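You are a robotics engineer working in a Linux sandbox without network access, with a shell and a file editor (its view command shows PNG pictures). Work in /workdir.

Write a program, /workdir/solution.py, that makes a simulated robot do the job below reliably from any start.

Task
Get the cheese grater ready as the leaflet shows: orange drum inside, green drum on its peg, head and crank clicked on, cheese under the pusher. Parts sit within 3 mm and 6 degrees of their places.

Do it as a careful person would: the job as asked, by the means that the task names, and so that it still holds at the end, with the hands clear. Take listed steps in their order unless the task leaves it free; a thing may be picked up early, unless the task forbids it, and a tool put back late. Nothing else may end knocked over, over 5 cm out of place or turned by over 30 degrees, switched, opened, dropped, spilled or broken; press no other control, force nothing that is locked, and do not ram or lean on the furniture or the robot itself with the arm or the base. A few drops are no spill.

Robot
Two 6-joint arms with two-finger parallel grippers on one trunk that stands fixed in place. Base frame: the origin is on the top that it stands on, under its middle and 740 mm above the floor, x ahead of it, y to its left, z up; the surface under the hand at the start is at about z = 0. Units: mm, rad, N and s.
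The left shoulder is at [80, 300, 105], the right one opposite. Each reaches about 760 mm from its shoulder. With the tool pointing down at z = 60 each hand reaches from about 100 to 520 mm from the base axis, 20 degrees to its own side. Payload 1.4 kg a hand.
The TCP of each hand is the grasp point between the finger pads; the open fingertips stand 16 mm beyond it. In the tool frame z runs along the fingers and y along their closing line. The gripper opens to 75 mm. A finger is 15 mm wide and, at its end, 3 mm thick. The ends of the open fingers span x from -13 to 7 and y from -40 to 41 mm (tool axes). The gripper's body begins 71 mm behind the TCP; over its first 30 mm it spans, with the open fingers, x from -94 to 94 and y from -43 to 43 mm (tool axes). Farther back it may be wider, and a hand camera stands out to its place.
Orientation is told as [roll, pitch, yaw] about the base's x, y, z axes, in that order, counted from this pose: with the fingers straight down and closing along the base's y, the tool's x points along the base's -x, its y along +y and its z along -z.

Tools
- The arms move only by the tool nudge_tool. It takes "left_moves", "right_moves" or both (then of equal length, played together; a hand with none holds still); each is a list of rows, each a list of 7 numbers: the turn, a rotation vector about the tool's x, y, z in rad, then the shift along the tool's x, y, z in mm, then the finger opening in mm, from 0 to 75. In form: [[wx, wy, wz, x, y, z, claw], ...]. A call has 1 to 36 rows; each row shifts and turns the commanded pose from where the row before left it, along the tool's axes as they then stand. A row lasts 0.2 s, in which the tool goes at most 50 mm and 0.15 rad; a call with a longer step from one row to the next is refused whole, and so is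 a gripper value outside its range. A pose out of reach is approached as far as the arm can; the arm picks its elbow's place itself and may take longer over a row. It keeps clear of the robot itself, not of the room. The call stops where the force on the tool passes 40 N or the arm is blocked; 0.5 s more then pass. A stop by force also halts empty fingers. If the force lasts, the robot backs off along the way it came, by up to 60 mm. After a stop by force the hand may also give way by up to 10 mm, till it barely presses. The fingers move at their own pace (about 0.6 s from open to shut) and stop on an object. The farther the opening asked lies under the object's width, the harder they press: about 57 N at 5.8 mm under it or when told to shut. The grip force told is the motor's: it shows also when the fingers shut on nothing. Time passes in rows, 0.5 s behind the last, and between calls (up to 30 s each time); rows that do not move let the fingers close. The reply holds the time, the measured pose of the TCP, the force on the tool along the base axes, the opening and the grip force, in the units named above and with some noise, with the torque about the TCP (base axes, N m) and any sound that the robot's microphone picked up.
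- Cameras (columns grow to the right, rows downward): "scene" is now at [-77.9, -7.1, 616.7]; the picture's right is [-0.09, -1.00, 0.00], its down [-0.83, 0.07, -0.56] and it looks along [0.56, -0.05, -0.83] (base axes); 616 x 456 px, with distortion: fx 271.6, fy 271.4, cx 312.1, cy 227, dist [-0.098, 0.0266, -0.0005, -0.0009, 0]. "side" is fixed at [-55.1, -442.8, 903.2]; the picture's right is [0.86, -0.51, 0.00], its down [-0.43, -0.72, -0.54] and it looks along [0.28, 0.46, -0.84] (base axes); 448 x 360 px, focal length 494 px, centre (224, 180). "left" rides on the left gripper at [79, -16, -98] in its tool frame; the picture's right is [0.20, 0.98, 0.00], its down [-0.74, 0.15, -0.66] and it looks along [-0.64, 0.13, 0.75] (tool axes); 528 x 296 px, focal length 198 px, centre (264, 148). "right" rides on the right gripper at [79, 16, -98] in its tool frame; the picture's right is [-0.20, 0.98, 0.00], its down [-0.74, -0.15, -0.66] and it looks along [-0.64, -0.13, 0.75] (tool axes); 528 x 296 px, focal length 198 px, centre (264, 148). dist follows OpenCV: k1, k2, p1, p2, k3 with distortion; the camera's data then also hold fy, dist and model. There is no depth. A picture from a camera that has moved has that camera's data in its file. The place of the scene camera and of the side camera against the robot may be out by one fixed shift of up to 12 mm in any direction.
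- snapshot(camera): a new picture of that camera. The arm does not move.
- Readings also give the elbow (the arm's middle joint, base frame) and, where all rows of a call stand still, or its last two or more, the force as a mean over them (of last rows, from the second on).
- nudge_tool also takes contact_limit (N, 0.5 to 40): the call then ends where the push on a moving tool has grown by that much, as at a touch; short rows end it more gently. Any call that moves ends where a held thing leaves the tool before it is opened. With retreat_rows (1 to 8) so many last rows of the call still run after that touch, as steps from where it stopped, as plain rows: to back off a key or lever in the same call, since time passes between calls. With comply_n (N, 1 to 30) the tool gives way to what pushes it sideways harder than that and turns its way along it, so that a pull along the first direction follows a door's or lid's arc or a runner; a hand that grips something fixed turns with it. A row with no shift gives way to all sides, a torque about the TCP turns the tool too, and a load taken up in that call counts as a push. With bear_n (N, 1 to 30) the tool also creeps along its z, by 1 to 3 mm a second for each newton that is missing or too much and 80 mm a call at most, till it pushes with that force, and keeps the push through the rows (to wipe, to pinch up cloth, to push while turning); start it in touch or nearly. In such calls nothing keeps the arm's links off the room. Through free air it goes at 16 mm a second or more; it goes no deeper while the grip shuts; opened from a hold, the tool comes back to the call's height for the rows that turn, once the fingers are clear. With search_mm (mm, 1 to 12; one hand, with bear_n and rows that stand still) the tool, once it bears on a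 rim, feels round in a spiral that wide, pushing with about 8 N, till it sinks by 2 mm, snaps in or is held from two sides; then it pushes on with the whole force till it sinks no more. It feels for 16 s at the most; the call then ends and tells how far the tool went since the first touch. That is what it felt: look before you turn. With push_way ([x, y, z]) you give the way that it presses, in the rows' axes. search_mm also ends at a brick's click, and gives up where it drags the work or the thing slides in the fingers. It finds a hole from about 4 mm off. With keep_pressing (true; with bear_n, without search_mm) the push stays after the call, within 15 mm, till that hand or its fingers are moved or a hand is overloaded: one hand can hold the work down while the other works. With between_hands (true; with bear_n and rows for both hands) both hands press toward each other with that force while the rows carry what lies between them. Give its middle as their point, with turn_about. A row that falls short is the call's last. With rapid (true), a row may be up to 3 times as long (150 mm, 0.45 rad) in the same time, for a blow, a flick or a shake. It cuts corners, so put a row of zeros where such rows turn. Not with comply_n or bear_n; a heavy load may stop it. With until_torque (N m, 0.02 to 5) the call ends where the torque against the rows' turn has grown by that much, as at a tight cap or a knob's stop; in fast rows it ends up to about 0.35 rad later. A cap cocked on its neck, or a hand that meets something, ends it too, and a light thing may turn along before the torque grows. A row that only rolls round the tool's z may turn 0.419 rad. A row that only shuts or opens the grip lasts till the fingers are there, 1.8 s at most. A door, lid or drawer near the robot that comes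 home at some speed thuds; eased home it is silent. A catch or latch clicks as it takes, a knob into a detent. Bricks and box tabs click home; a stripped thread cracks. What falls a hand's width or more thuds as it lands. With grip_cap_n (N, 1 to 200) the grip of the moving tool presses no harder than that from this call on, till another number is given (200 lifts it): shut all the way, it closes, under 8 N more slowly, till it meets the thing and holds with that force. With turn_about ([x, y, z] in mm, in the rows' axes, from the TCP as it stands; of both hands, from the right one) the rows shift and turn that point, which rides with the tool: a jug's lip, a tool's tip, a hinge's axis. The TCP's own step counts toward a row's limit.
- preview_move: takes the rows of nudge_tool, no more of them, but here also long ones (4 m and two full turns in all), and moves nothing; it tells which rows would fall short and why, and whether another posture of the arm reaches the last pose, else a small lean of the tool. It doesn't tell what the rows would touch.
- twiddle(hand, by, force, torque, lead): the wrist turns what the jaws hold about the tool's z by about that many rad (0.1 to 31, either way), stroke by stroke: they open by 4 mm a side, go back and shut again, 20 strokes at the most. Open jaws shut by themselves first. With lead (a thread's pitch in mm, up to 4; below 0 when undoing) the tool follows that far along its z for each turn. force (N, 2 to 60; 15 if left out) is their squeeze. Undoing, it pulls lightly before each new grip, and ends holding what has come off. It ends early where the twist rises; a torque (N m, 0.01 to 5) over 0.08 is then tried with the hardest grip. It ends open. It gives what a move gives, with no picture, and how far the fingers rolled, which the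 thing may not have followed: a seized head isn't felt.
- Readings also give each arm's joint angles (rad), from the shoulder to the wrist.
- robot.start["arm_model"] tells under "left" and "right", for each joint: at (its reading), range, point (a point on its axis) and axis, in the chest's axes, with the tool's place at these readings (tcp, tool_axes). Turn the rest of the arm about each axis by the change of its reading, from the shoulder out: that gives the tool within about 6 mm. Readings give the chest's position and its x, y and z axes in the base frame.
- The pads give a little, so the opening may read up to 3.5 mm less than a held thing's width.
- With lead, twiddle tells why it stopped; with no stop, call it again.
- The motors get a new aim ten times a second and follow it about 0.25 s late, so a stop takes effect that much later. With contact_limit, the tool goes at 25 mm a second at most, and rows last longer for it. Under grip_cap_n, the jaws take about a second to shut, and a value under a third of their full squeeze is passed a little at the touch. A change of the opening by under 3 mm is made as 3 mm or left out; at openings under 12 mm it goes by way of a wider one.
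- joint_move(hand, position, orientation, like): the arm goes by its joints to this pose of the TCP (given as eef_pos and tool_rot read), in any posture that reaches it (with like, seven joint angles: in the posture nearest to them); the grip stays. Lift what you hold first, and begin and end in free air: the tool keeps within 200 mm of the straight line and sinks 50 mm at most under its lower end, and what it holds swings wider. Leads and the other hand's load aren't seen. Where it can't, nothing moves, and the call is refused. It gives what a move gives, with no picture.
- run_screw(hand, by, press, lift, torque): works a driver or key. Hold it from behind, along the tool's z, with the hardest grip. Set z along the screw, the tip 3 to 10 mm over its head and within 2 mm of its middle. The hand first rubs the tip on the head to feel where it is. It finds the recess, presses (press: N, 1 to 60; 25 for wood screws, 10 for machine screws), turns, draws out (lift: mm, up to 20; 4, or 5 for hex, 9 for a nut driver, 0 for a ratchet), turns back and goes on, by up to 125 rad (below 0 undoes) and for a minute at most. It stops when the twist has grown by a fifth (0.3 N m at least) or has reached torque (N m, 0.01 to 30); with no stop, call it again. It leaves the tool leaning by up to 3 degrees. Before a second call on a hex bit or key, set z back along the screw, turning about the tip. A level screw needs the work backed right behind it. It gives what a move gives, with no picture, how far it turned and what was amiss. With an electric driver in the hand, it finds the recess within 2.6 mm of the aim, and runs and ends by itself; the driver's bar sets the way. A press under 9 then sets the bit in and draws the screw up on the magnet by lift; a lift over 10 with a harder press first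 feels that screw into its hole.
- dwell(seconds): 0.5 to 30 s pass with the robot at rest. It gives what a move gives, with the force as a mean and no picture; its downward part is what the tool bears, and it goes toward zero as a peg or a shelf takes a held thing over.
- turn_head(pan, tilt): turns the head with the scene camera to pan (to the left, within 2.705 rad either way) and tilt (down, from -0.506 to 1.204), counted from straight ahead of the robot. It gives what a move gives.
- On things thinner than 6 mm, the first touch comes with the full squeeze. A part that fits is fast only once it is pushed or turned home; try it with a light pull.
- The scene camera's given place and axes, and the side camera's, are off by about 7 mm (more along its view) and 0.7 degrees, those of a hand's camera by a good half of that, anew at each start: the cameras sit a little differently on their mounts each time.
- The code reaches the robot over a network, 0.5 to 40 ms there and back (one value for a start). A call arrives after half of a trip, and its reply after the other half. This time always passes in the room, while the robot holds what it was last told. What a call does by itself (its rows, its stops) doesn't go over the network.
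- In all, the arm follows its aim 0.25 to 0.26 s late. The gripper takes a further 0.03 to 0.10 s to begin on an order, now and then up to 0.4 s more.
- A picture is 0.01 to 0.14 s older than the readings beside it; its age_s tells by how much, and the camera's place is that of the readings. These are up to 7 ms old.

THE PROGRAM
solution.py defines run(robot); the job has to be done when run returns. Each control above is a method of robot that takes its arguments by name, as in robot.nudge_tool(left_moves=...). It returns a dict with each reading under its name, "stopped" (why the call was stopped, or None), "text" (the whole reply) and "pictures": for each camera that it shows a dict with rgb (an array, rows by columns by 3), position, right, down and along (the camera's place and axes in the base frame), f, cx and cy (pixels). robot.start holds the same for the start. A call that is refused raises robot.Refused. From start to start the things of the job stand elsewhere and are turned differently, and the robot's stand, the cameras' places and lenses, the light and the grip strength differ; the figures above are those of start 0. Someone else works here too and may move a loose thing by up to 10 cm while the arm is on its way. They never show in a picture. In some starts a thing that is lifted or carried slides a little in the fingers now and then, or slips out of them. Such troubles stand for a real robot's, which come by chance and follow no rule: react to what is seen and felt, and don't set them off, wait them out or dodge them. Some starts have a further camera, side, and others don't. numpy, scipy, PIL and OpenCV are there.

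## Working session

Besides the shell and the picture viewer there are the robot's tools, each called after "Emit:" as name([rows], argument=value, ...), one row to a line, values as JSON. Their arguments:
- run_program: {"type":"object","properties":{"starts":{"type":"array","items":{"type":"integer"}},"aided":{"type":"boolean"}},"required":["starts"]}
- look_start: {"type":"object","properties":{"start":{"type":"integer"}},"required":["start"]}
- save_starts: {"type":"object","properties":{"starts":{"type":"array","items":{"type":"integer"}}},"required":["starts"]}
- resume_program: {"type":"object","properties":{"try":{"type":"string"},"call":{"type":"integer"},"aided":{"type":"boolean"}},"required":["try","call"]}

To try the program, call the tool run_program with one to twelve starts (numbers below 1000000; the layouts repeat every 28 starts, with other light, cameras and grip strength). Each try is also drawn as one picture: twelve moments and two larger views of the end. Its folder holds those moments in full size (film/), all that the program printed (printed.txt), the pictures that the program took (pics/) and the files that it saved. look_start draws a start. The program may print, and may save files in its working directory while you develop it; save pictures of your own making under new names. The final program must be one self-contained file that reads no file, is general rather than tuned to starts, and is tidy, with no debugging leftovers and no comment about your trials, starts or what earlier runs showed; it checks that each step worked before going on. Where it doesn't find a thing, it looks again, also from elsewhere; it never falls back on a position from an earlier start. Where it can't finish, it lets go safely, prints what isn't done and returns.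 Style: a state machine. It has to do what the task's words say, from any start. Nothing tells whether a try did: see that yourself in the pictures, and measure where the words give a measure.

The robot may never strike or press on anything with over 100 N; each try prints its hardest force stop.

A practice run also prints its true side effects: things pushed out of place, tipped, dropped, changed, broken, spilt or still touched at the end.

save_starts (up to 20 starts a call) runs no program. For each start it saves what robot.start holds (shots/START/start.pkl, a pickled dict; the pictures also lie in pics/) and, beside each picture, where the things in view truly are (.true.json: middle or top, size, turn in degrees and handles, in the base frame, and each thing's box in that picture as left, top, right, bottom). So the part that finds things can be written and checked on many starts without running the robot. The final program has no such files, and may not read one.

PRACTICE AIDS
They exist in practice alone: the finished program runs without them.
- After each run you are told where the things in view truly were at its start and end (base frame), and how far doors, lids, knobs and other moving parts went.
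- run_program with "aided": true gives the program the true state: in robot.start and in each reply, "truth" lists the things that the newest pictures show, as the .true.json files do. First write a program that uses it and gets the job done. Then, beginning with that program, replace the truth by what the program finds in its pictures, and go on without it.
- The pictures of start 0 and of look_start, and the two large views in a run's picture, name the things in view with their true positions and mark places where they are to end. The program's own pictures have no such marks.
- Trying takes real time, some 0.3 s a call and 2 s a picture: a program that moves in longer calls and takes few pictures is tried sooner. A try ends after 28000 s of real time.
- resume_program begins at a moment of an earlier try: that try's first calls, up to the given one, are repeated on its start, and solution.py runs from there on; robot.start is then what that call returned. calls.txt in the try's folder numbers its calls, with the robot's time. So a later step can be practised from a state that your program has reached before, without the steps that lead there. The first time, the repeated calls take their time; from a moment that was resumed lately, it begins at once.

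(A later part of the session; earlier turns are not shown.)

```bash
cd /workdir; cat p/45_world.py p/50_finding.py
```

```text
# ---------------------------------------------------------------- the estimate of where everything is

# What is unknown of each arm, six numbers apiece, with their spreads: the joints' zero points, their sag under torque,
# their play, what changes from posture to posture, and the poses of the arm's base and of its camera's mount.
ARM_ERRORS = {"zero": np.array([0.3, 0.3, 0.3, 2.6, 0.9, 2.4]) * DEG,
              "sag": np.array([0.02, 0.04, 0.04, 0.3, 0.3, 0.2]) * DEG,
              "play": np.full(6, 0.08 * DEG),
              "drift": np.array([0.08, 0.08, 0.08, 0.2, 0.2, 0.2]) * DEG,
              "base": np.array([0.25 * DEG, 0.3 * DEG, 0.1 * DEG, 10, 3.5, 2]),
              "mount": np.array([0.3 * DEG, 0.3 * DEG, 0.3 * DEG, 2.1, 2.1, 3.8])}
USUAL_PLAY, USUAL_BASE_PITCH = 0.13 * DEG, -0.85 * DEG
FIXED_CAMERA_ERRORS = np.array([0.6 * DEG, 0.6 * DEG, 0.6 * DEG, 7, 7, 9])
EDGE_BIAS = spread(0.25 * DEG, 0.15)
CREEP, JOLT = spread(0.1 * DEG, 0.1), spread(4 * DEG, 4)
SURE_FIT, FAIR_FIT, POOR_FIT = 0.78, 0.5, 0.38

Score = namedtuple("Score", "count share")
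Thing = namedtuple("Thing", "mesh pose motion")
Match = namedtuple("Match", "weight pull count clear")


class World:
    """A Kalman filter over the errors of arms and cameras and over the parts' poses, fed with edges seen in pictures.

    A part's pose is kept against its parent: a hand, another part, or None for the table. A `motion` tells how a frame
    moves with each of the filter's numbers.
    """

    def __init__(self, fixed_cameras):
        spreads = {(hand, kind): value for hand in HANDS for kind, value in ARM_ERRORS.items()}
        spreads.update({camera: FIXED_CAMERA_ERRORS for camera in fixed_cameras}, **{name: np.zeros(6) for name in SHAPES})
        self.slots = {key: slice(6 * k, 6 * k + 6) for k, key in enumerate(spreads)}
        self.covariance = np.diag(np.concatenate(list(spreads.values())) ** 2)
        self.errors = np.zeros(len(self.covariance))
        for hand in HANDS:
            self.errors[self.slots[hand, "play"]] = USUAL_PLAY
            self.errors[self.slots[hand, "base"]][1] = USUAL_BASE_PITCH
        self.accepted = self.errors.copy()
        self.local, self.parent, self.postures, self.walls = {}, {}, {}, np.full(2, np.inf)

    def error(self, *key):
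        return self.errors[self.slots[key if len(key) > 1 else key[0]]]

    def motion(self, rows):
        motion = np.zeros((len(self.errors), 6))
        for key, value in rows.items():
            motion[self.slots[key]] = value
        return motion

    def base(self, hand):
        """What takes an arm's nominal frames to the true ones."""
        return about(BASE[hand][:3, 3], from_step(self.error(hand, "base")))

    def joint_errors(self, hand, posture):
        """How far the joints stand from their readings, and the share of each kind of error in that."""
        shares = {"zero": np.ones(6), "drift": np.ones(6), "sag": posture.torque,
                  "play": np.clip(posture.torque / 0.1 - posture.way, -1, 1)}
        return sum(share * self.error(hand, kind) for kind, share in shares.items()), shares

    def frame(self, key, postures):
        """Pose and motion of a hand's tool or of a part."""
        if key is None:
            return SAME, self.motion({})
        if key in HANDS:
            off, shares = self.joint_errors(key, postures[key])
            q = postures[key].q + off
            axes = joint_twists(key, q)
            rows = {(key, kind): share[:, None] * axes for kind, share in shares.items()}
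            return self.base(key) @ forward(key, q), self.motion({(key, "base"): twists(BASE[key]), **rows})
        above, motion = self.frame(self.parent[key], postures)
        centre = SHAPES[key].mesh.centre
        T = above @ self.local[key] @ about(centre, from_step(self.error(key)))
        return T, motion + self.motion({key: twists(T @ shift(centre))})

    def pose(self, key):
        return self.frame(key, self.postures)[0]

    def carrier(self, name):
        """The hand that carries a part, if any."""
        return self.carrier(self.parent[name]) if name in self.local else name

    def camera(self, picture):
        if picture.camera in HANDS:
            tool, motion = self.frame(picture.camera, picture.postures)
            key, mount = (picture.camera, "mount"), tool @ CAMERA[picture.camera]
        else:
            key, mount, motion = picture.camera, picture.given, 0
        return mount @ from_step(self.error(key)), motion + self.motion({key: twists(mount)})

    def put(self, name, T, doubt):
        """Sets a part on the table anew, forgetting all that was known of it."""
        slot = self.slots[name]
        self.local[name], self.parent[name] = T, None
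        self.errors[slot] = self.accepted[slot] = self.covariance[slot] = self.covariance[:, slot] = 0
        self.loosen(name, doubt)

    def forget(self, name):
        for child in [child for child in self.local if self.parent[child] == name]:
            self.attach(child, None)
        self.local.pop(name, None)

    def loosen(self, name, doubt):
        self.covariance[self.slots[name], self.slots[name]] += np.diag(doubt ** 2)

    def attach(self, name, parent):
        """Leaves a part where it is, but from now on it moves with another parent."""
        T, motion = self.frame(name, self.postures)
        above, carried = self.frame(parent, self.postures)
        slot, change = self.slots[name], np.eye(len(self.errors))
        change[slot] = ((motion - carried) @ inv(motion[slot])).T
        self.local[name], self.parent[name] = inv(above) @ T, parent
        self.errors[slot] = self.accepted[slot] = 0
        self.covariance = change @ self.covariance @ change.T

    def follow(self, postures):
        """Takes note that the arms have moved."""
        for hand, old in self.postures.items():
            slot, kept = self.slots[hand, "drift"], math.exp(-norm(postures[hand].q - old.q) / 0.4)
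            self.errors[slot] = self.accepted[slot] = self.errors[slot] * kept
            self.covariance[slot] *= kept
            self.covariance[:, slot] *= kept
            self.loosen((hand, "drift"), ARM_ERRORS["drift"] * math.sqrt(1 - kept ** 2))
        self.postures = postures

    def mark_robot(self, picture):
        to_camera, balls, radii = inv(self.camera(picture)[0]), [], []
        if norm(to_step(to_camera @ picture.marked_from) / spread(0.005, 2)) < 1:
            return
        picture.marked_from = inv(to_camera)
        for hand, posture in picture.postures.items():
            in_tool = PALM_BALLS[:0] if hand == picture.camera else hand_balls(hand, posture.width)
            centres, sizes = robot_balls(hand, posture.q + self.joint_errors(hand, posture)[0], in_tool)
            balls.append(apply(to_camera @ self.base(hand), centres))
            radii.append(sizes)
        tool = self.frame(picture.camera if picture.camera in HANDS else None, picture.postures)[0]
        picture.mark_robot(np.vstack([*balls, apply(to_camera, TRUNK_BALLS[:, :3])]),
                           np.concatenate([*radii, TRUNK_BALLS[:, 3]]), to_camera @ tool)

    def things(self, picture):
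        things = {name: Thing(SHAPES[name].mesh, *self.frame(name, picture.postures)) for name in self.local}
        things.update({hand: Thing(gripper_mesh(picture.postures[hand].width), *self.frame(hand, picture.postures))
                       for hand in HANDS})
        return things

    def visible_edges(self, picture, names):
        """For each named thing in view, the edge samples that nothing hides."""
        self.mark_robot(picture)
        camera, things, found = self.camera(picture)[0], self.things(picture), {}
        for name in names:
            mesh, T = things[name].mesh, inv(camera) @ things[name].pose
            if apply(T, mesh.centre)[2] < -mesh.radius:
                continue
            points, ways, faces, outline = mesh.edge_samples(inv(T)[:3, 3], (3 if mesh.radius < 200 else 6) / picture.f)
            seen = apply(T, points)
            keep = picture.shows(picture.pixels(seen), seen[:, 2] - (25 if name in HANDS else 0))
            if name in HANDS:
                keep &= outline & (points[:, 2] > -50)
            for other in things.values():
                if keep.any():
                    back = inv(other.pose) @ camera
                    keep[keep] = ~other.mesh.hides(back[:3, 3], apply(back, seen[keep]))
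            if keep.sum() >= 8:
                found[name] = points[keep], ways[keep], mesh.colours[faces[keep]], outline[keep]
        return found

    def match(self, picture, camera, name, edges, narrowing):
        """Looks for a thing's edges near where they should be: what that says of the filter's numbers."""
        points, ways, colours, outline = edges
        pose, motion = self.frame(name, picture.postures)
        middle = points.mean(0)
        motion = (motion - camera[1]) @ inv(twists(pose @ shift(middle)))
        T = inv(camera[0]) @ pose
        seen = apply(T, points)
        pixels, depth = picture.pixels(seen), np.maximum(seen[:, 2:], 10)
        normals = unit(picture.pixels(apply(T, points + 0.1 * ways)) - pixels)[:, ::-1] * (-1, 1)
        slopes = np.c_[normals, -(normals * seen[:, :2] / depth).sum(1)] * picture.f / depth @ T[:3, :3]
        slopes = np.c_[cross(points - middle, slopes), slopes]
        unsure = math.sqrt((slopes @ (motion.T @ self.covariance @ motion) * slopes).sum(1).mean() + 0.1)
        reach = max(3, round(min(3 * unsure, 30) * narrowing))
        offsets, clear = picture.find_edges(pixels, normals, colours, outline, reach)
        if name not in HANDS:
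            clear *= picture.shows(pixels + normals * offsets[:, None], depth[:, 0])
        scale = reach / 4
        weights = clear / (scale ** 2 + offsets ** 2) / 4
        weight = slopes.T @ (slopes * weights[:, None])
        trust = motion @ inv(np.eye(6) + weight * (EDGE_BIAS * max(1, depth.mean() / 130)) ** 2)
        return Match(trust @ weight @ motion.T, trust @ (slopes.T @ (weights * offsets)), len(points),
                     (np.minimum(2 * clear, 1) * (abs(offsets) < 1.3)).sum())

    def fit(self, pictures, names, rounds=7, first=1.0):
        """Moves the estimate till the named things' edges lie on those in the pictures.

        Returns the weight of that evidence, and for each thing its count of edge samples and the share that was found.
        """
        for k in range(rounds):
            if k % 3 == 0:
                views = [self.visible_edges(picture, names) for picture in pictures]
            weight, pull, tally = np.zeros_like(self.covariance), 0, {name: np.zeros(2) for name in names}
            for picture, view in zip(pictures, views):
                camera = self.camera(picture)
                for name, edges in view.items():
                    match = self.match(picture, camera, name, edges, first * (0.1 / first) ** (k / (rounds - 2)))
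                    weight, pull = weight + match.weight, pull + match.pull
                    tally[name] += match.count, match.clear
            pull = pull + weight @ (self.errors - self.accepted)
            self.errors = self.accepted + self.covariance @ np.linalg.solve(np.eye(len(pull)) + weight @ self.covariance, pull)
        return weight, {name: Score(count, clear / (count + 5)) for name, (count, clear) in tally.items()}

    def accept(self, weight):
        """Keeps the last fit."""
        covariance = self.covariance @ inv(np.eye(len(weight)) + weight @ self.covariance)
        self.covariance, self.accepted = (covariance + covariance.T) / 2, self.errors.copy()

    def reject(self):
        self.errors = self.accepted.copy()

    def update(self, pictures, watched):
        """Takes in new pictures, allowing for a jolt to the watched parts; returns each thing's count and share of edges."""
        names = [*HANDS, *(name for name in self.local if name != "leaflet")]
        for name in self.local.keys() - SCENERY:
            self.loosen(name, CREEP)
        trial = deepcopy(self)
        scores = self.fit(pictures, names)[1]
        for name in watched:
            trial.loosen(name, JOLT)
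        for name, score in trial.fit(pictures, names, 9)[1].items() if watched else ():
            if name in watched and score.share > scores[name].share + 0.07:
                self.loosen(name, JOLT)
                self.errors[self.slots[name]], scores[name] = trial.error(name), score
        self.accept(self.fit(pictures, [name for name in names if scores[name].share > POOR_FIT], 4, first=0.2)[0])
        return scores


# ---------------------------------------------------------------- finding things

CELL, CELLS, FIRST_CELL = 6.0, (28, 226, 136), np.array([-30.0, -620, 0])


def colour_volume(world, pictures, colour):
    """For each cell over the table (by z, y, x), the share of the pictures that show that colour there."""
    total = np.zeros((*CELLS, 2), np.float32)
    for picture in pictures:
        world.mark_robot(picture)
        camera = world.camera(picture)[0]
        to_camera, alike = inv(camera), picture.colour_map(colour)
        covered, explained = np.zeros((2, *alike.shape), np.uint8)
        for name in set(world.local) - {"board"}:
            mesh, T = SHAPES[name].mesh, to_camera @ world.frame(name, picture.postures)[0]
            picture.paint(covered, mesh, T, 1)
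            picture.paint(explained, mesh, T, 1, likeness(HUES[mesh.colours, :2], HUES[colour]) > 0.25)
        rays = np.dstack([*np.indices(alike.shape)[::-1], np.ones(alike.shape)]) @ (camera[:3, :3] @ inv(picture.lens)).T
        ground = camera[:2, 3] + rays[..., :2] * camera[2, 3] / np.maximum(-rays[..., 2:], 0.01)
        free = (rays[..., 2] < -0.2) & (ground < world.walls).all(-1) & (picture.robot_depth > 5e3)
        counts = np.where(covered, np.maximum(alike, 0), 1) * (free & (cv2.dilate(explained, np.ones((5, 5))) == 0))
        layers = np.dstack([alike * counts, counts])
        for k in range(CELLS[0]):
            plane = picture.lens @ (to_camera @ shift(FIRST_CELL + k * CELL * Z))[:3, [0, 1, 3]] * (CELL, CELL, 1)
            total[k] += cv2.warpPerspective(layers, plane, CELLS[:0:-1], flags=cv2.INTER_LINEAR | cv2.WARP_INVERSE_MAP)
    return total[..., 0] / (total[..., 1] + 1)


def find_walls(world, pictures):
    """The table's wood ends at the walls ahead and to the left."""
    wood = colour_volume(world, pictures, WOOD)[0]
    ends = [np.flatnonzero(ndimage.minimum_filter1d(np.percentile(wood, 80, axis), 5) > 0.4)[-1] + 2 for axis in (0, 1)]
    world.walls = FIRST_CELL[:2] + CELL * np.array(ends)


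def template(mesh, rest):
    """Points on a resting part that should show its colours and points beside it that should not, with their weights."""
    points, faces = mesh.surface_samples(4000)
    points, normals, colours = apply(rest, points), mesh.normals[faces] @ rest[:3, :3].T, mesh.colours[faces]
    outward = np.maximum((normals * (points - apply(rest, mesh.centre))).sum(1), 0)
    on = np.where(normals[:, 2] > 0.5, 4, normals[:, 2] > -0.5) * (colours != GREY)
    beside = (abs(normals[:, 2]) < 0.5) * outward * (colours != GREY)
    on, beside = (np.searchsorted(np.cumsum(w), (np.arange(n) + 0.5) / n * w.sum()) for w, n in ((on, 90), (beside, 60)))
    rarity = np.bincount(colours[on])[colours[on]] ** -0.5
    return (np.vstack([points[on] - 2 * normals[on], points[beside] + 12 * normals[beside]]), colours[np.r_[on, beside]],
            np.r_[rarity / rarity.sum(), np.full(60, -0.7 / 60)])


def distinct(shape, poses, distance, angle):
    kept = []
    for T in poses:
        if all(np.any(np.array(shape.mismatch(T, other)) > (distance, angle)) for other in kept):
            kept.append(T)
            yield T


def likely_poses(world, pictures, name):
    """Resting poses of a part, those that go best with the colours in the pictures first."""
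    shape, found = SHAPES[name], []
    pad = int(shape.mesh.radius / CELL) + 4
    volumes = {colour: np.pad(colour_volume(world, pictures, colour), ((0, 0), (pad, pad), (pad, pad)))
               for colour in set(shape.mesh.colours) - {GREY}}
    for rest in shape.rests:
        points, colours, weights = template(shape.solid, rest)
        for turned in distinct(shape, all_round(24 * math.ceil(shape.mesh.radius / 100)) @ rest, 5, 0.01):
            for height in (0,) if name in SCENERY else (0, BOARD_TOP, BOARD_TOP + PLATE_TOP):
                T = shift(0, 0, height) @ turned
                cells = (apply(T @ inv(rest), points) / CELL).round().astype(int) + (pad, pad, 0)
                score = np.zeros(CELLS[1:], np.float32)
                for (i, j, k), colour, weight in zip(cells, colours, weights):
                    if 0 <= k < CELLS[0]:
                        cv2.scaleAdd(volumes[colour][k, j:j + CELLS[1], i:i + CELLS[2]], weight, score, score)
                for _ in range(2):
                    _, best, _, place = cv2.minMaxLoc(score)
                    found.append((best, shift(FIRST_CELL + CELL * np.r_[place, 0]) @ T))
                    cv2.circle(score, place, 10, -1, -1)
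    return distinct(shape, [T for _, T in sorted(found, key=lambda item: -item[0])], 25, 0.5)


def first_doubt(name):
    return np.array([0, 0, 0.025, 5, 5, 0]) if name in SCENERY else spread(0.1, 6)


def locate(world, pictures, name, last_seen=None):
    """Fits a thing at its likeliest poses in turn and leaves it at the best; tells whether that is a fair fit."""
    def attempt(T):
        world.reject()
        world.put(name, T, first_doubt(name))
        count, share = world.fit(pictures, [name], 9)[1][name]
        trials.append((share * count / (count + 10), len(trials), world.pose(name)))
        return trials[-1][0] > SURE_FIT

    trials, guesses = [], [] if last_seen is None else [last_seen]
    if name in SEATS and SEATS[name].host in world.local:
        guesses.append(place_of(world, name))
    world.forget(name)
    if not any(map(attempt, [*guesses, *islice(likely_poses(world, pictures, name), 4 + 2 * len(SHAPES[name].rests))])):
        centre = SHAPES[name].mesh.centre
        any(map(attempt, distinct(SHAPES[name], max(trials)[2] @ about(centre, all_round(4)), 5, 0.1)))
    world.reject()
    world.forget(name)
    if max(trials)[0] > FAIR_FIT:
        world.put(name, max(trials)[2], first_doubt(name))
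    return name in world.local


def find(world, pictures, name, last_seen):
    if locate(world, pictures, name, last_seen):
        world.accept(world.fit(pictures, [name], first=0.3)[0])
    return name in world.local


def find_everything(fixed_cameras, pictures):
    """First sight of the table. With each thing that is found, the errors of arms and cameras are worked out afresh."""
    world = World(fixed_cameras)
    world.follow(pictures[-1].postures)
    for hand in HANDS:
        world.accept(world.fit([picture for picture in pictures if picture.camera == hand][:3], [hand])[0])
    sketch = deepcopy(world)
    for name in SHAPES:
        if name == "leaflet":
            find_walls(sketch, pictures)
            world.walls = sketch.walls
        if locate(sketch, pictures, name):
            world.put(name, sketch.pose(name), 2 * first_doubt(name))
            early = len(world.local) < 4
            weight = world.fit(pictures, list(world.local), 12 if early else 3, first=1 if early else 0.1)[0]
            sketch = deepcopy(world)
            sketch.accept(weight)
    return sketch
```

```bash
cd /workdir; cat p/60_space.py p/65_plans.py
```

```text
# ---------------------------------------------------------------- free space and routes

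MIRROR = {hand: np.array([s, 1, 1, 1, s, s]) for hand, s in SIDE.items()}
PARKED = np.array([-0.1, -0.67, 1.7, 1.42, 0.12, -0.82])
OVERVIEWS = np.array([(0.14, 0.3, 1.28, 1.42, -0.6, 1.9), (-1.04, -0.3, 1.69, 1.42, -0.21, 0.91),
                      (-1.18, -0.33, 1.67, 1.42, 0.63, -1.89), (-0.43, -0.18, 0.99, 1.33, -0.14, -1.65),
                      (-0.42, 0.33, 0.81, 1.09, -0.5, -1.9), (-0.38, -0.7, 2.02, 1.42, 0.66, -1.9), PARKED])
TALLEST_PART, NEAREST_WALLS = 160.0, np.array([660.0, 430])
JOINT_LEVERS = np.array([400, 450, 400, 220, 170, 90])


def ball_gaps(points, balls):
    """Distance from each point to the nearest of some balls."""
    points, centres = np.float32(points), np.float32(balls[..., :3])
    squares = norm(points)[..., None] ** 2 + norm(centres)[..., None, :] ** 2 - 2 * points @ np.swapaxes(centres, -1, -2)
    return (np.sqrt(np.maximum(squares, 0)) - np.float32(balls[..., None, :, 3])).min(-1)


def part_balls(name, T):
    return np.c_[apply(T, SHAPES[name].points), np.full(len(SHAPES[name].points), 2)]


class Space:
    """One arm's true kinematics and all that is in its way; `other` is the posture of the other arm, if not the present."""

    def __init__(self, world, hand, other=None):
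        self.hand, self.base, self.zero = hand, world.base(hand), world.joint_errors(hand, world.postures[hand])[0]
        self.things = {name: world.pose(name) for name in world.local if world.carrier(name) != hand}
        self.floor, self.walls = (0, world.walls - 12) if self.things else (TALLEST_PART, NEAREST_WALLS)
        self.load = np.vstack([np.zeros((0, 4)), *[part_balls(name, inv(world.pose(hand)) @ world.pose(name))
                                                   for name in world.local if world.carrier(name) == hand]])
        self.balls = TRUNK_BALLS
        self.avoid_other(world, world.postures[OTHER[hand]].q if other is None else other)

    def avoid_other(self, world, q):
        hand = OTHER[self.hand]
        centres, radii = robot_balls(hand, q + world.error(hand, "zero"), hand_balls(hand, world.postures[hand].width))
        self.balls = np.vstack([self.balls, np.c_[apply(world.base(hand), centres), radii]])

    def but(self, **things):
        """The same space with some things elsewhere, or gone where the pose is None."""
        space = copy(self)
        space.things = {name: T for name, T in {**self.things, **things}.items() if T is not None}
        return space

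    def joints(self, tools):
        return inverse(self.hand, inv(self.base) @ tools) - self.zero

    def tool(self, q):
        return self.base @ forward(self.hand, q + self.zero)

    def gaps(self, points, radii, close=()):
        """Room around balls. Things that may come close, and the table with its board, seem several times as far."""
        flat, radii = points.reshape(-1, 3), np.broadcast_to(radii, points.shape[:-1]).ravel()
        gaps = np.minimum((flat[:, 2] - self.floor - radii) * (4 if "board" in close else 1), (self.walls - flat[:, :2]).min(1) - radii)
        for name, T in self.things.items():
            shape = SHAPES[name]
            near = np.flatnonzero((abs(apply(inv(T), flat) - shape.mesh.centre) - shape.mesh.half).max(1) - radii < 60)
            gaps[near] = np.minimum(gaps[near], (shape.distance(T, flat[near]) - radii[near]) * (4 if name in close else 1))
        return gaps.reshape(points.shape[:-1])

    def clearance(self, q, opening, close=(), loaded=False):
        """Least room around the arm for each row of joint angles."""
        in_tool = hand_balls(self.hand, opening)
        centres, radii = robot_balls(self.hand, q + self.zero, np.vstack([in_tool, self.load]) if loaded else in_tool)
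        centres = apply(self.base, centres)
        upper, tool = len(ARM_BALLS[1]), sum(map(len, ARM_BALLS.values()))
        own = np.dstack([centres[:, :upper + 3], np.broadcast_to(radii[:upper + 3], (len(q), upper + 3))])
        return np.min([self.gaps(centres[:, 2:], radii[2:], close).min(1),
                       (ball_gaps(centres[:, upper - 1:], self.balls) - radii[upper - 1:]).min(1),
                       (ball_gaps(centres[:, tool:], own) - radii[tool:]).min(1)], axis=0)

    def route(self, start, goal, opening):
        """Corners of a way for the arm and its load that keeps well clear of things, except where its ends do not."""
        rng = np.random.default_rng(0)
        ends = self.clearance(np.array([start, goal]), opening, loaded=True)

        def toll(a, b):
            q = np.linspace(a, b, int(norm((a - b) * JOINT_LEVERS) / 12) + 3)
            room = self.clearance(q, opening, loaded=True)
            needed = np.min([end - 2 + 0.15 * norm((q - place) * JOINT_LEVERS) for end, place in zip(ends, (start, goal))], axis=0)
            return np.inf if (room < np.minimum(needed, 20)).any() else np.maximum(50 - room, 0).sum() * 0.8

        for count in (60, 400):
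            nodes = start + rng.uniform(-0.2, 1.2, (count, 1)).clip(0, 1) * (goal - start)
            nodes += rng.uniform(0.1, 1, (count, 1)) * (rng.normal(size=(count, 6)) * 90 / JOINT_LEVERS + (0, -0.35, -0.25, 0, 0, 0))
            raised = self.joints(shift(grid([0], [0], (40, 90)))[:, None] @ self.tool(np.array([start, goal]))).reshape(-1, 6)
            nodes = np.clip(np.vstack([raised, PARKED * MIRROR[self.hand], nodes]), JOINT_LOW + 0.06, JOINT_HIGH - 0.06)
            nodes = np.vstack([start, goal, nodes[self.clearance(nodes, opening, loaded=True) > 12]])
            corners = cheapest_way(nodes, norm((nodes[:, None] - nodes) * JOINT_LEVERS) + 120, toll)
            if corners is not None:
                return corners
        raise NoWay(f"no free way for the {self.hand} arm")


def cheapest_way(nodes, costs, toll):
    """The nodes that lead from the first to the second. A leg's toll is asked only once the leg lies on the best way."""
    asked, best = np.zeros(costs.shape, bool), (np.inf, None)
    for attempt in range(250):
        total, before = dijkstra(costs, indices=0, return_predecessors=True)
        if total[1] >= best[0] or (attempt > 40 and best[1] is not None):
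            break
        way = [1]
        while way[0] != 0:
            way.insert(0, before[way[0]])
        for a, b in zip(way, way[1:]):
            if not asked[a, b]:
                asked[a, b] = asked[b, a] = True
                costs[a, b] = costs[b, a] = costs[a, b] + toll(nodes[a], nodes[b])
        best = min(best, (costs[way[:-1], way[1:]].sum(), nodes[way[1:]]), key=lambda option: option[0])
    return best[1]


# ---------------------------------------------------------------- choosing hands, grips and resting places

STAND_OFF, LIFT, REGRASP_COST = 60.0, 45.0, 3.0
BACK = shift(0, 0, -STAND_OFF)

# One pick and place: the part's poses at both ends are the twins that go with the grip.
Move = namedtuple("Move", "name hand grip source target seated cost")


def shortfall(value, least, ample):
    """0 from ample upward, rising to 1 at the least that will do, and endless below that."""
    return np.where(value < least, np.inf, np.clip((ample - value) / (ample - least), 0, 1) ** 2)


def place_of(world, name):
    return world.pose(SEATS[name].host) @ SEATS[name].pose


def way_out(name, T):
    """The direction in which a part at pose T leaves its seat."""
    return (T @ inv(SEATS[name].pose))[:3, :3] @ SEATS[name].out


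def grip_costs(space, name, poses, seated=False, push=0.0, thorough=True):
    """For each pose of a part and each grip, the cost of taking or leaving it there, and the twin that is best for that."""
    shape, seat = SHAPES[name], SEATS[name]
    tools = poses[:, None, None] @ shape.twins[:, None] @ np.array([grip.pose for grip in shape.grips])
    costs = np.full(tools.shape[:3], np.inf)
    out = way_out(name, poses[0]) if seated else Z
    tools = shift(out * seat.short * seated) @ tools
    index = np.nonzero((tools[..., 2, 2] < 0.2) & (joint_room(space.joints(tools)) > 0.04))
    tools, openings = tools[index], np.array([grip.opening for grip in shape.grips])[index[2]]
    travel = seat.depth + seat.lead - seat.short if seated else LIFT
    q = space.joints(np.stack([tools, tools @ shift(0, 0, -STAND_OFF / 3), tools @ BACK,
                               shift(out * travel / 2) @ tools, shift(out * travel) @ tools]))
    cost = 3 * shortfall(joint_room(q).min(0), 0.04, 0.25) + 2 * shortfall(q[..., 2].min(0), 0, 1.0)
    cost += np.array([grip.cost for grip in shape.grips])[index[2]] + 0.15 * abs(q[0, :, 5])
    balls = hand_balls(space.hand, openings)
    cost += shortfall((apply(tools, balls[..., :3])[..., 2] - balls[..., 3]).min(1), 0, 1)
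    fit = np.flatnonzero(cost < np.inf)
    if thorough and len(fit):
        space = space.but(**{name: shift(out * seat.short * seated) @ poses[0]})
        room = np.min([space.clearance(each[fit], openings[fit], ("board", name, seated and seat.host)) for each in q], axis=0)
        cost[fit] += 6 * shortfall(room, 4, 28)
        for k in fit if push > 10 else ():
            tip = apply(poses[0], seat.tip)
            give = joint_torques(space.hand, q[0, k], -out * push, tip) / STIFFNESS
            cost[k] += 3 * shortfall(joint_room(q[0, k] + give), 0.02, 0.2) + 2 * norm(give)
            cost[k] += shortfall(-norm(cross(tools[k, :3, 3] - tip, out)), -25, -10)
    costs[index] = cost
    return costs.min(1), costs.argmin(1)


def resting_places(space, name, keep_clear):
    """Poses in which a part could be put down, on the roomiest flat spots that the arms reach well."""
    shape, board = SHAPES[name], space.things["board"]
    spots = grid(np.arange(170, 501, 15), np.arange(-480, 481, 15), [0])
    edge = SHAPES["board"].prisms[0].beyond(*(abs(apply(inv(board), spots)) - SHAPES["board"].mesh.half).T[:2])
    spots[:, 2] = BOARD_TOP * (edge < 0)
    others = space.but(**{name: None, "board": None})
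    taken = np.vstack([part_balls(other, T) for other, T in others.things.items()] + [TRUNK_BALLS, *keep_clear]) * (1, 1, 0, 1)
    room = np.minimum(ball_gaps(spots * (1, 1, 0), taken), (space.walls - 60 - spots[:, :2]).min(1)) - shape.mesh.radius
    reach = np.array([norm(spots - base[:3, 3]) for base in BASE.values()])
    costs = shortfall(room, 8, 90) + shortfall(abs(edge), 0.8 * shape.mesh.radius, 100) / 10 + abs(reach - 370).min(0) / 300
    places = []
    for k in range(10):
        best = (costs + (k % 2) * reach.max(0) / 200).argmin()
        if costs[best] < np.inf:
            places += [shift(spots[best]) @ T for rest in shape.rests for T in distinct(shape, all_round(12) @ rest, 5, 0.01)]
            costs[norm(spots - spots[best]) < 70] = np.inf
    return np.array(places).reshape(-1, 4, 4)


def in_seat(world, name):
    """Whether a part sticks in its seat, all the way or not."""
    T = place_of(world, name)
    offset, angle = apply(world.pose(name) - T, SHAPES[name].mesh.centre), SHAPES[name].mismatch(world.pose(name), T)[1]
    return norm(cross(offset, way_out(name, T))) < 9 and norm(offset) < SEATS[name].depth and angle < 0.25


def plan_move(world, name, keep_clear=(), shunned=()):
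    """The first move of the cheapest chain that brings a part to its seat or, if given, out of some balls' way."""
    shape = SHAPES[name]
    spaces = [Space(world, hand, PARKED * MIRROR[OTHER[hand]]) for hand in HANDS]
    stuck, seat = in_seat(world, name), place_of(world, name)
    source = shape.twin_near(world.pose(name), seat)
    poses = np.vstack([[source, seat], resting_places(spaces[0], name, keep_clear)])

    def rate(rows, **how):
        rated = [grip_costs(space, name, poses[rows], **how) for space in spaces]
        costs[rows], twins[rows] = (np.hstack(both) for both in zip(*rated))

    costs, twins = np.full((len(poses), 2 * len(shape.grips)), np.inf), np.zeros((len(poses), 2 * len(shape.grips)), int)
    rate([0], seated=stuck)
    rate([1], seated=True, push=SEATS[name].push)
    for hand, grip in shunned:
        alike = [norm(to_step(inv(grip.pose) @ each.pose) / spread(0.3, 15)) < 1 for each in shape.grips]
        costs[0].reshape(2, -1)[HANDS.index(hand), alike] += 1.5
    if keep_clear or (costs[0] + costs[1]).min() > costs[0].min() + costs[1].min() + REGRASP_COST:
        for rows in np.array_split(np.arange(2, len(poses)), 10):
            rate(rows, thorough=False)
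    goals, rated = np.where(np.arange(len(poses)) > 1 if keep_clear else np.arange(len(poses)) == 1, 0, np.inf), {0, 1}
    while True:
        chain, total = cheapest_chain(costs, goals)
        if total == np.inf:
            raise NoWay(f"no way to grip and place the {name}")
        fresh = {row for _, row in chain} - rated
        if not fresh:
            break
        for row in fresh:
            rate([row])
        rated |= fresh
    column, row = chain[0]
    hand, grip = divmod(column, len(shape.grips))
    ends = [poses[end] @ shape.twins[twins[end, column]] for end in (0, row)]
    return Move(name, HANDS[hand], shape.grips[grip], *ends, row == 1, total)


def cheapest_chain(costs, goals):
    """Grips (columns) and poses (rows) that lead from the first row to a goal in at most three moves, and their cost."""
    layers = [goals]
    for _ in range(2):
        onward = (costs + (costs + layers[-1][:, None]).min(0)).min(1) + REGRASP_COST
        layers.append(np.minimum(goals, np.r_[np.inf, np.inf, onward[2:]]))
    chain, totals, row = [], [], 0
    while layers and (not chain or goals[row] > 0):
        options = costs[row] + costs + layers.pop()[:, None]
        row, column = np.unravel_index(options.argmin(), options.shape)
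        chain.append((column, row))
        totals.append(options.min())
    return chain, totals[0]


def plan_brace(world, name, hand):
    """A grip by which a hand can hold a seated part against a push."""
    shape, seat = SHAPES[name], place_of(world, name)
    space = Space(world, hand, PARKED * MIRROR[OTHER[hand]])
    (costs,), (twins,) = grip_costs(space, name, seat[None], seated=True, push=SEATS["crank"].push)
    if costs.min() == np.inf:
        raise NoWay(f"no way to hold the {name}")
    return Move(name, hand, shape.grips[costs.argmin()], *[seat @ shape.twins[twins[costs.argmin()]]] * 2, True, costs.min())


def plan_view(world, hand, point, along, busy):
    """Joint angles from which a free hand sees a point from the side, across the directions `along`, or None.

    `busy` lists the postures that the other arm will take meanwhile.
    """
    space, rng, n = Space(world, hand), np.random.default_rng(0), 6000
    for q in busy:
        space.avoid_other(world, q)
    cameras = np.tile(SAME, (n, 1, 1))
    cameras[:, :3, :3] = Rotation.random(n, rng).as_matrix()
    cameras = shift(point) @ cameras @ shift(-rng.uniform((-0.25, -0.35, 1), (0.25, 0, 1), (n, 3)) * rng.uniform(150, 320, (n, 1)))
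    q = space.joints(cameras @ inv(CAMERA[hand]))
    q, rays = q[joint_room(q) > 0.1], cameras[joint_room(q) > 0.1, :3, 3] - point
    sight = point + unit(rays)[:, None] * np.linspace(65, norm(rays), 10).T[..., None]
    blocked = np.minimum(space.gaps(sight, 0), ball_gaps(sight, space.balls)).min(1)
    costs = (norm(rays) / 200 + 1.5 * ((unit(rays) @ np.transpose(along)) ** 2).sum(1) + shortfall(blocked, 0, 30)
             + shortfall(space.clearance(q, OPEN), 22, 45) + shortfall(q[:, 2], 0.5, 1.0))
    return q[costs.argmin()] if np.isfinite(costs).any() else None


# ---------------------------------------------------------------- where the stand should be

StandPlan = namedtuple("StandPlan", "move track blockers keep_clear")
BEST_SITE, SITE_LEEWAY, STAND_LIFT = np.array([310, 0, -103 * DEG]), np.array([80, 65, 12 * DEG]), 45.0


def site_cost(world, T):
    """How ill a pose of the stand suits the arms, which work on the head from both ends. It must be level on the board."""
    corners = apply(inv(world.pose("board")) @ T, rectangle(190, 170, 0))
    if (abs(corners[:, :2]) > SHAPES["board"].mesh.half[:2]).any() or abs(corners[:, 2] - BOARD_TOP).max() > 7:
        return np.inf
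    return norm((np.r_[T[:2, 3], heading(T)] - BEST_SITE) / SITE_LEEWAY) ** 2


def stand_tracks(world):
    """Ways over the table from where the stand is to sites that suit, each with the cost of its site."""
    now, t = world.pose("stand"), np.linspace(0, 1, 19)
    for x, y, yaw in BEST_SITE + SITE_LEEWAY * grid(np.linspace(-1, 0.8, 10), np.linspace(-1.2, 0.8, 6), (-0.7, 0, 0.7)):
        site = shift(x, y, BOARD_TOP) @ turn("z", yaw)
        cost = max(site_cost(world, shift(slip, 0, 0) @ site) for slip in (-12, 12))
        for early, late in ((0, 1), (0.5, 1), (0, 0.5)) if cost < 2.2 else ():
            turned, moved = np.interp(t, (early, late), (0, 1)), np.interp(t, (1 - late, 1 - early), (0, 1))
            places = np.c_[now[:2, 3] + np.outer(moved, site[:2, 3] - now[:2, 3]), np.full(len(t), BOARD_TOP)]
            yield cost, shift(places) @ turn("z", heading(now) + turned * wrap(yaw - heading(now)))


def plan_stand(world):
    """How to carry the stand to a good site, and which parts have to make way first."""
    shape, options = SHAPES["stand"], []
    outlines = {name: part_balls(name, world.pose(name)) for name in SEATS if not in_seat(world, name)}
    foot = apply(world.pose("leaflet"), np.linspace((-210, -90, 0), (210, -90, 0), 20))
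    outlines["fixed"] = np.vstack([TRUNK_BALLS[TRUNK_BALLS[:, 2] < 100], np.c_[foot, np.full(20, 10)]])
    for cost, track in stand_tracks(world):
        gaps = {name: np.array([shape.prisms[0].distance(T, balls[:, :3] * (1, 1, 0) + 20 * Z) - balls[:, 3] for T in track]).min(1)
                for name, balls in outlines.items()}
        blockers = [name for name, gap in gaps.items() if gap.min() < min(14, gap[0] - 1) or gap[-1] < 25]
        if "fixed" not in blockers:
            cramped = sum(shortfall(gap[1:].min(), -50, 60) for name, gap in gaps.items() if name not in blockers)
            options.append((cost + cramped + 2 * len(blockers), len(options), track, blockers))
    plans = []
    for cost, _, track, blockers in sorted(options)[:12]:
        for hand in HANDS:
            space = Space(world, hand, PARKED * MIRROR[OTHER[hand]]).but(stand=None, **dict.fromkeys(blockers))
            for grip in shape.grips:
                ends = np.array([world.pose("stand"), track[-1]]) @ grip.pose
                q = space.joints(np.vstack([shift(0, 0, STAND_LIFT) @ track @ grip.pose, ends, ends @ BACK]))
                if joint_room(q).min() > 0.04:
                    total = (cost + grip.cost + 3 * shortfall(joint_room(q).min(), 0.04, 0.25)
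                             + 4 * shortfall(space.clearance(q, OPEN).min(), 4, 28))
                    swept = [np.c_[apply(T, rectangle(110, 90, 0)), np.full(4, 62)] for T in track[::2]]
                    swept.append(np.c_[apply(track[-1], ball_row((-150, -35, 0), (130, -35, 0), 4)), np.full(4, 60)])
                    plans.append(StandPlan(Move("stand", hand, grip, world.pose("stand"), track[-1], False, total), track, blockers, swept))
    if not any(plan.move.cost < np.inf for plan in plans):
        raise NoWay("no way to move the stand")
    return min(plans, key=lambda plan: plan.move.cost)
```

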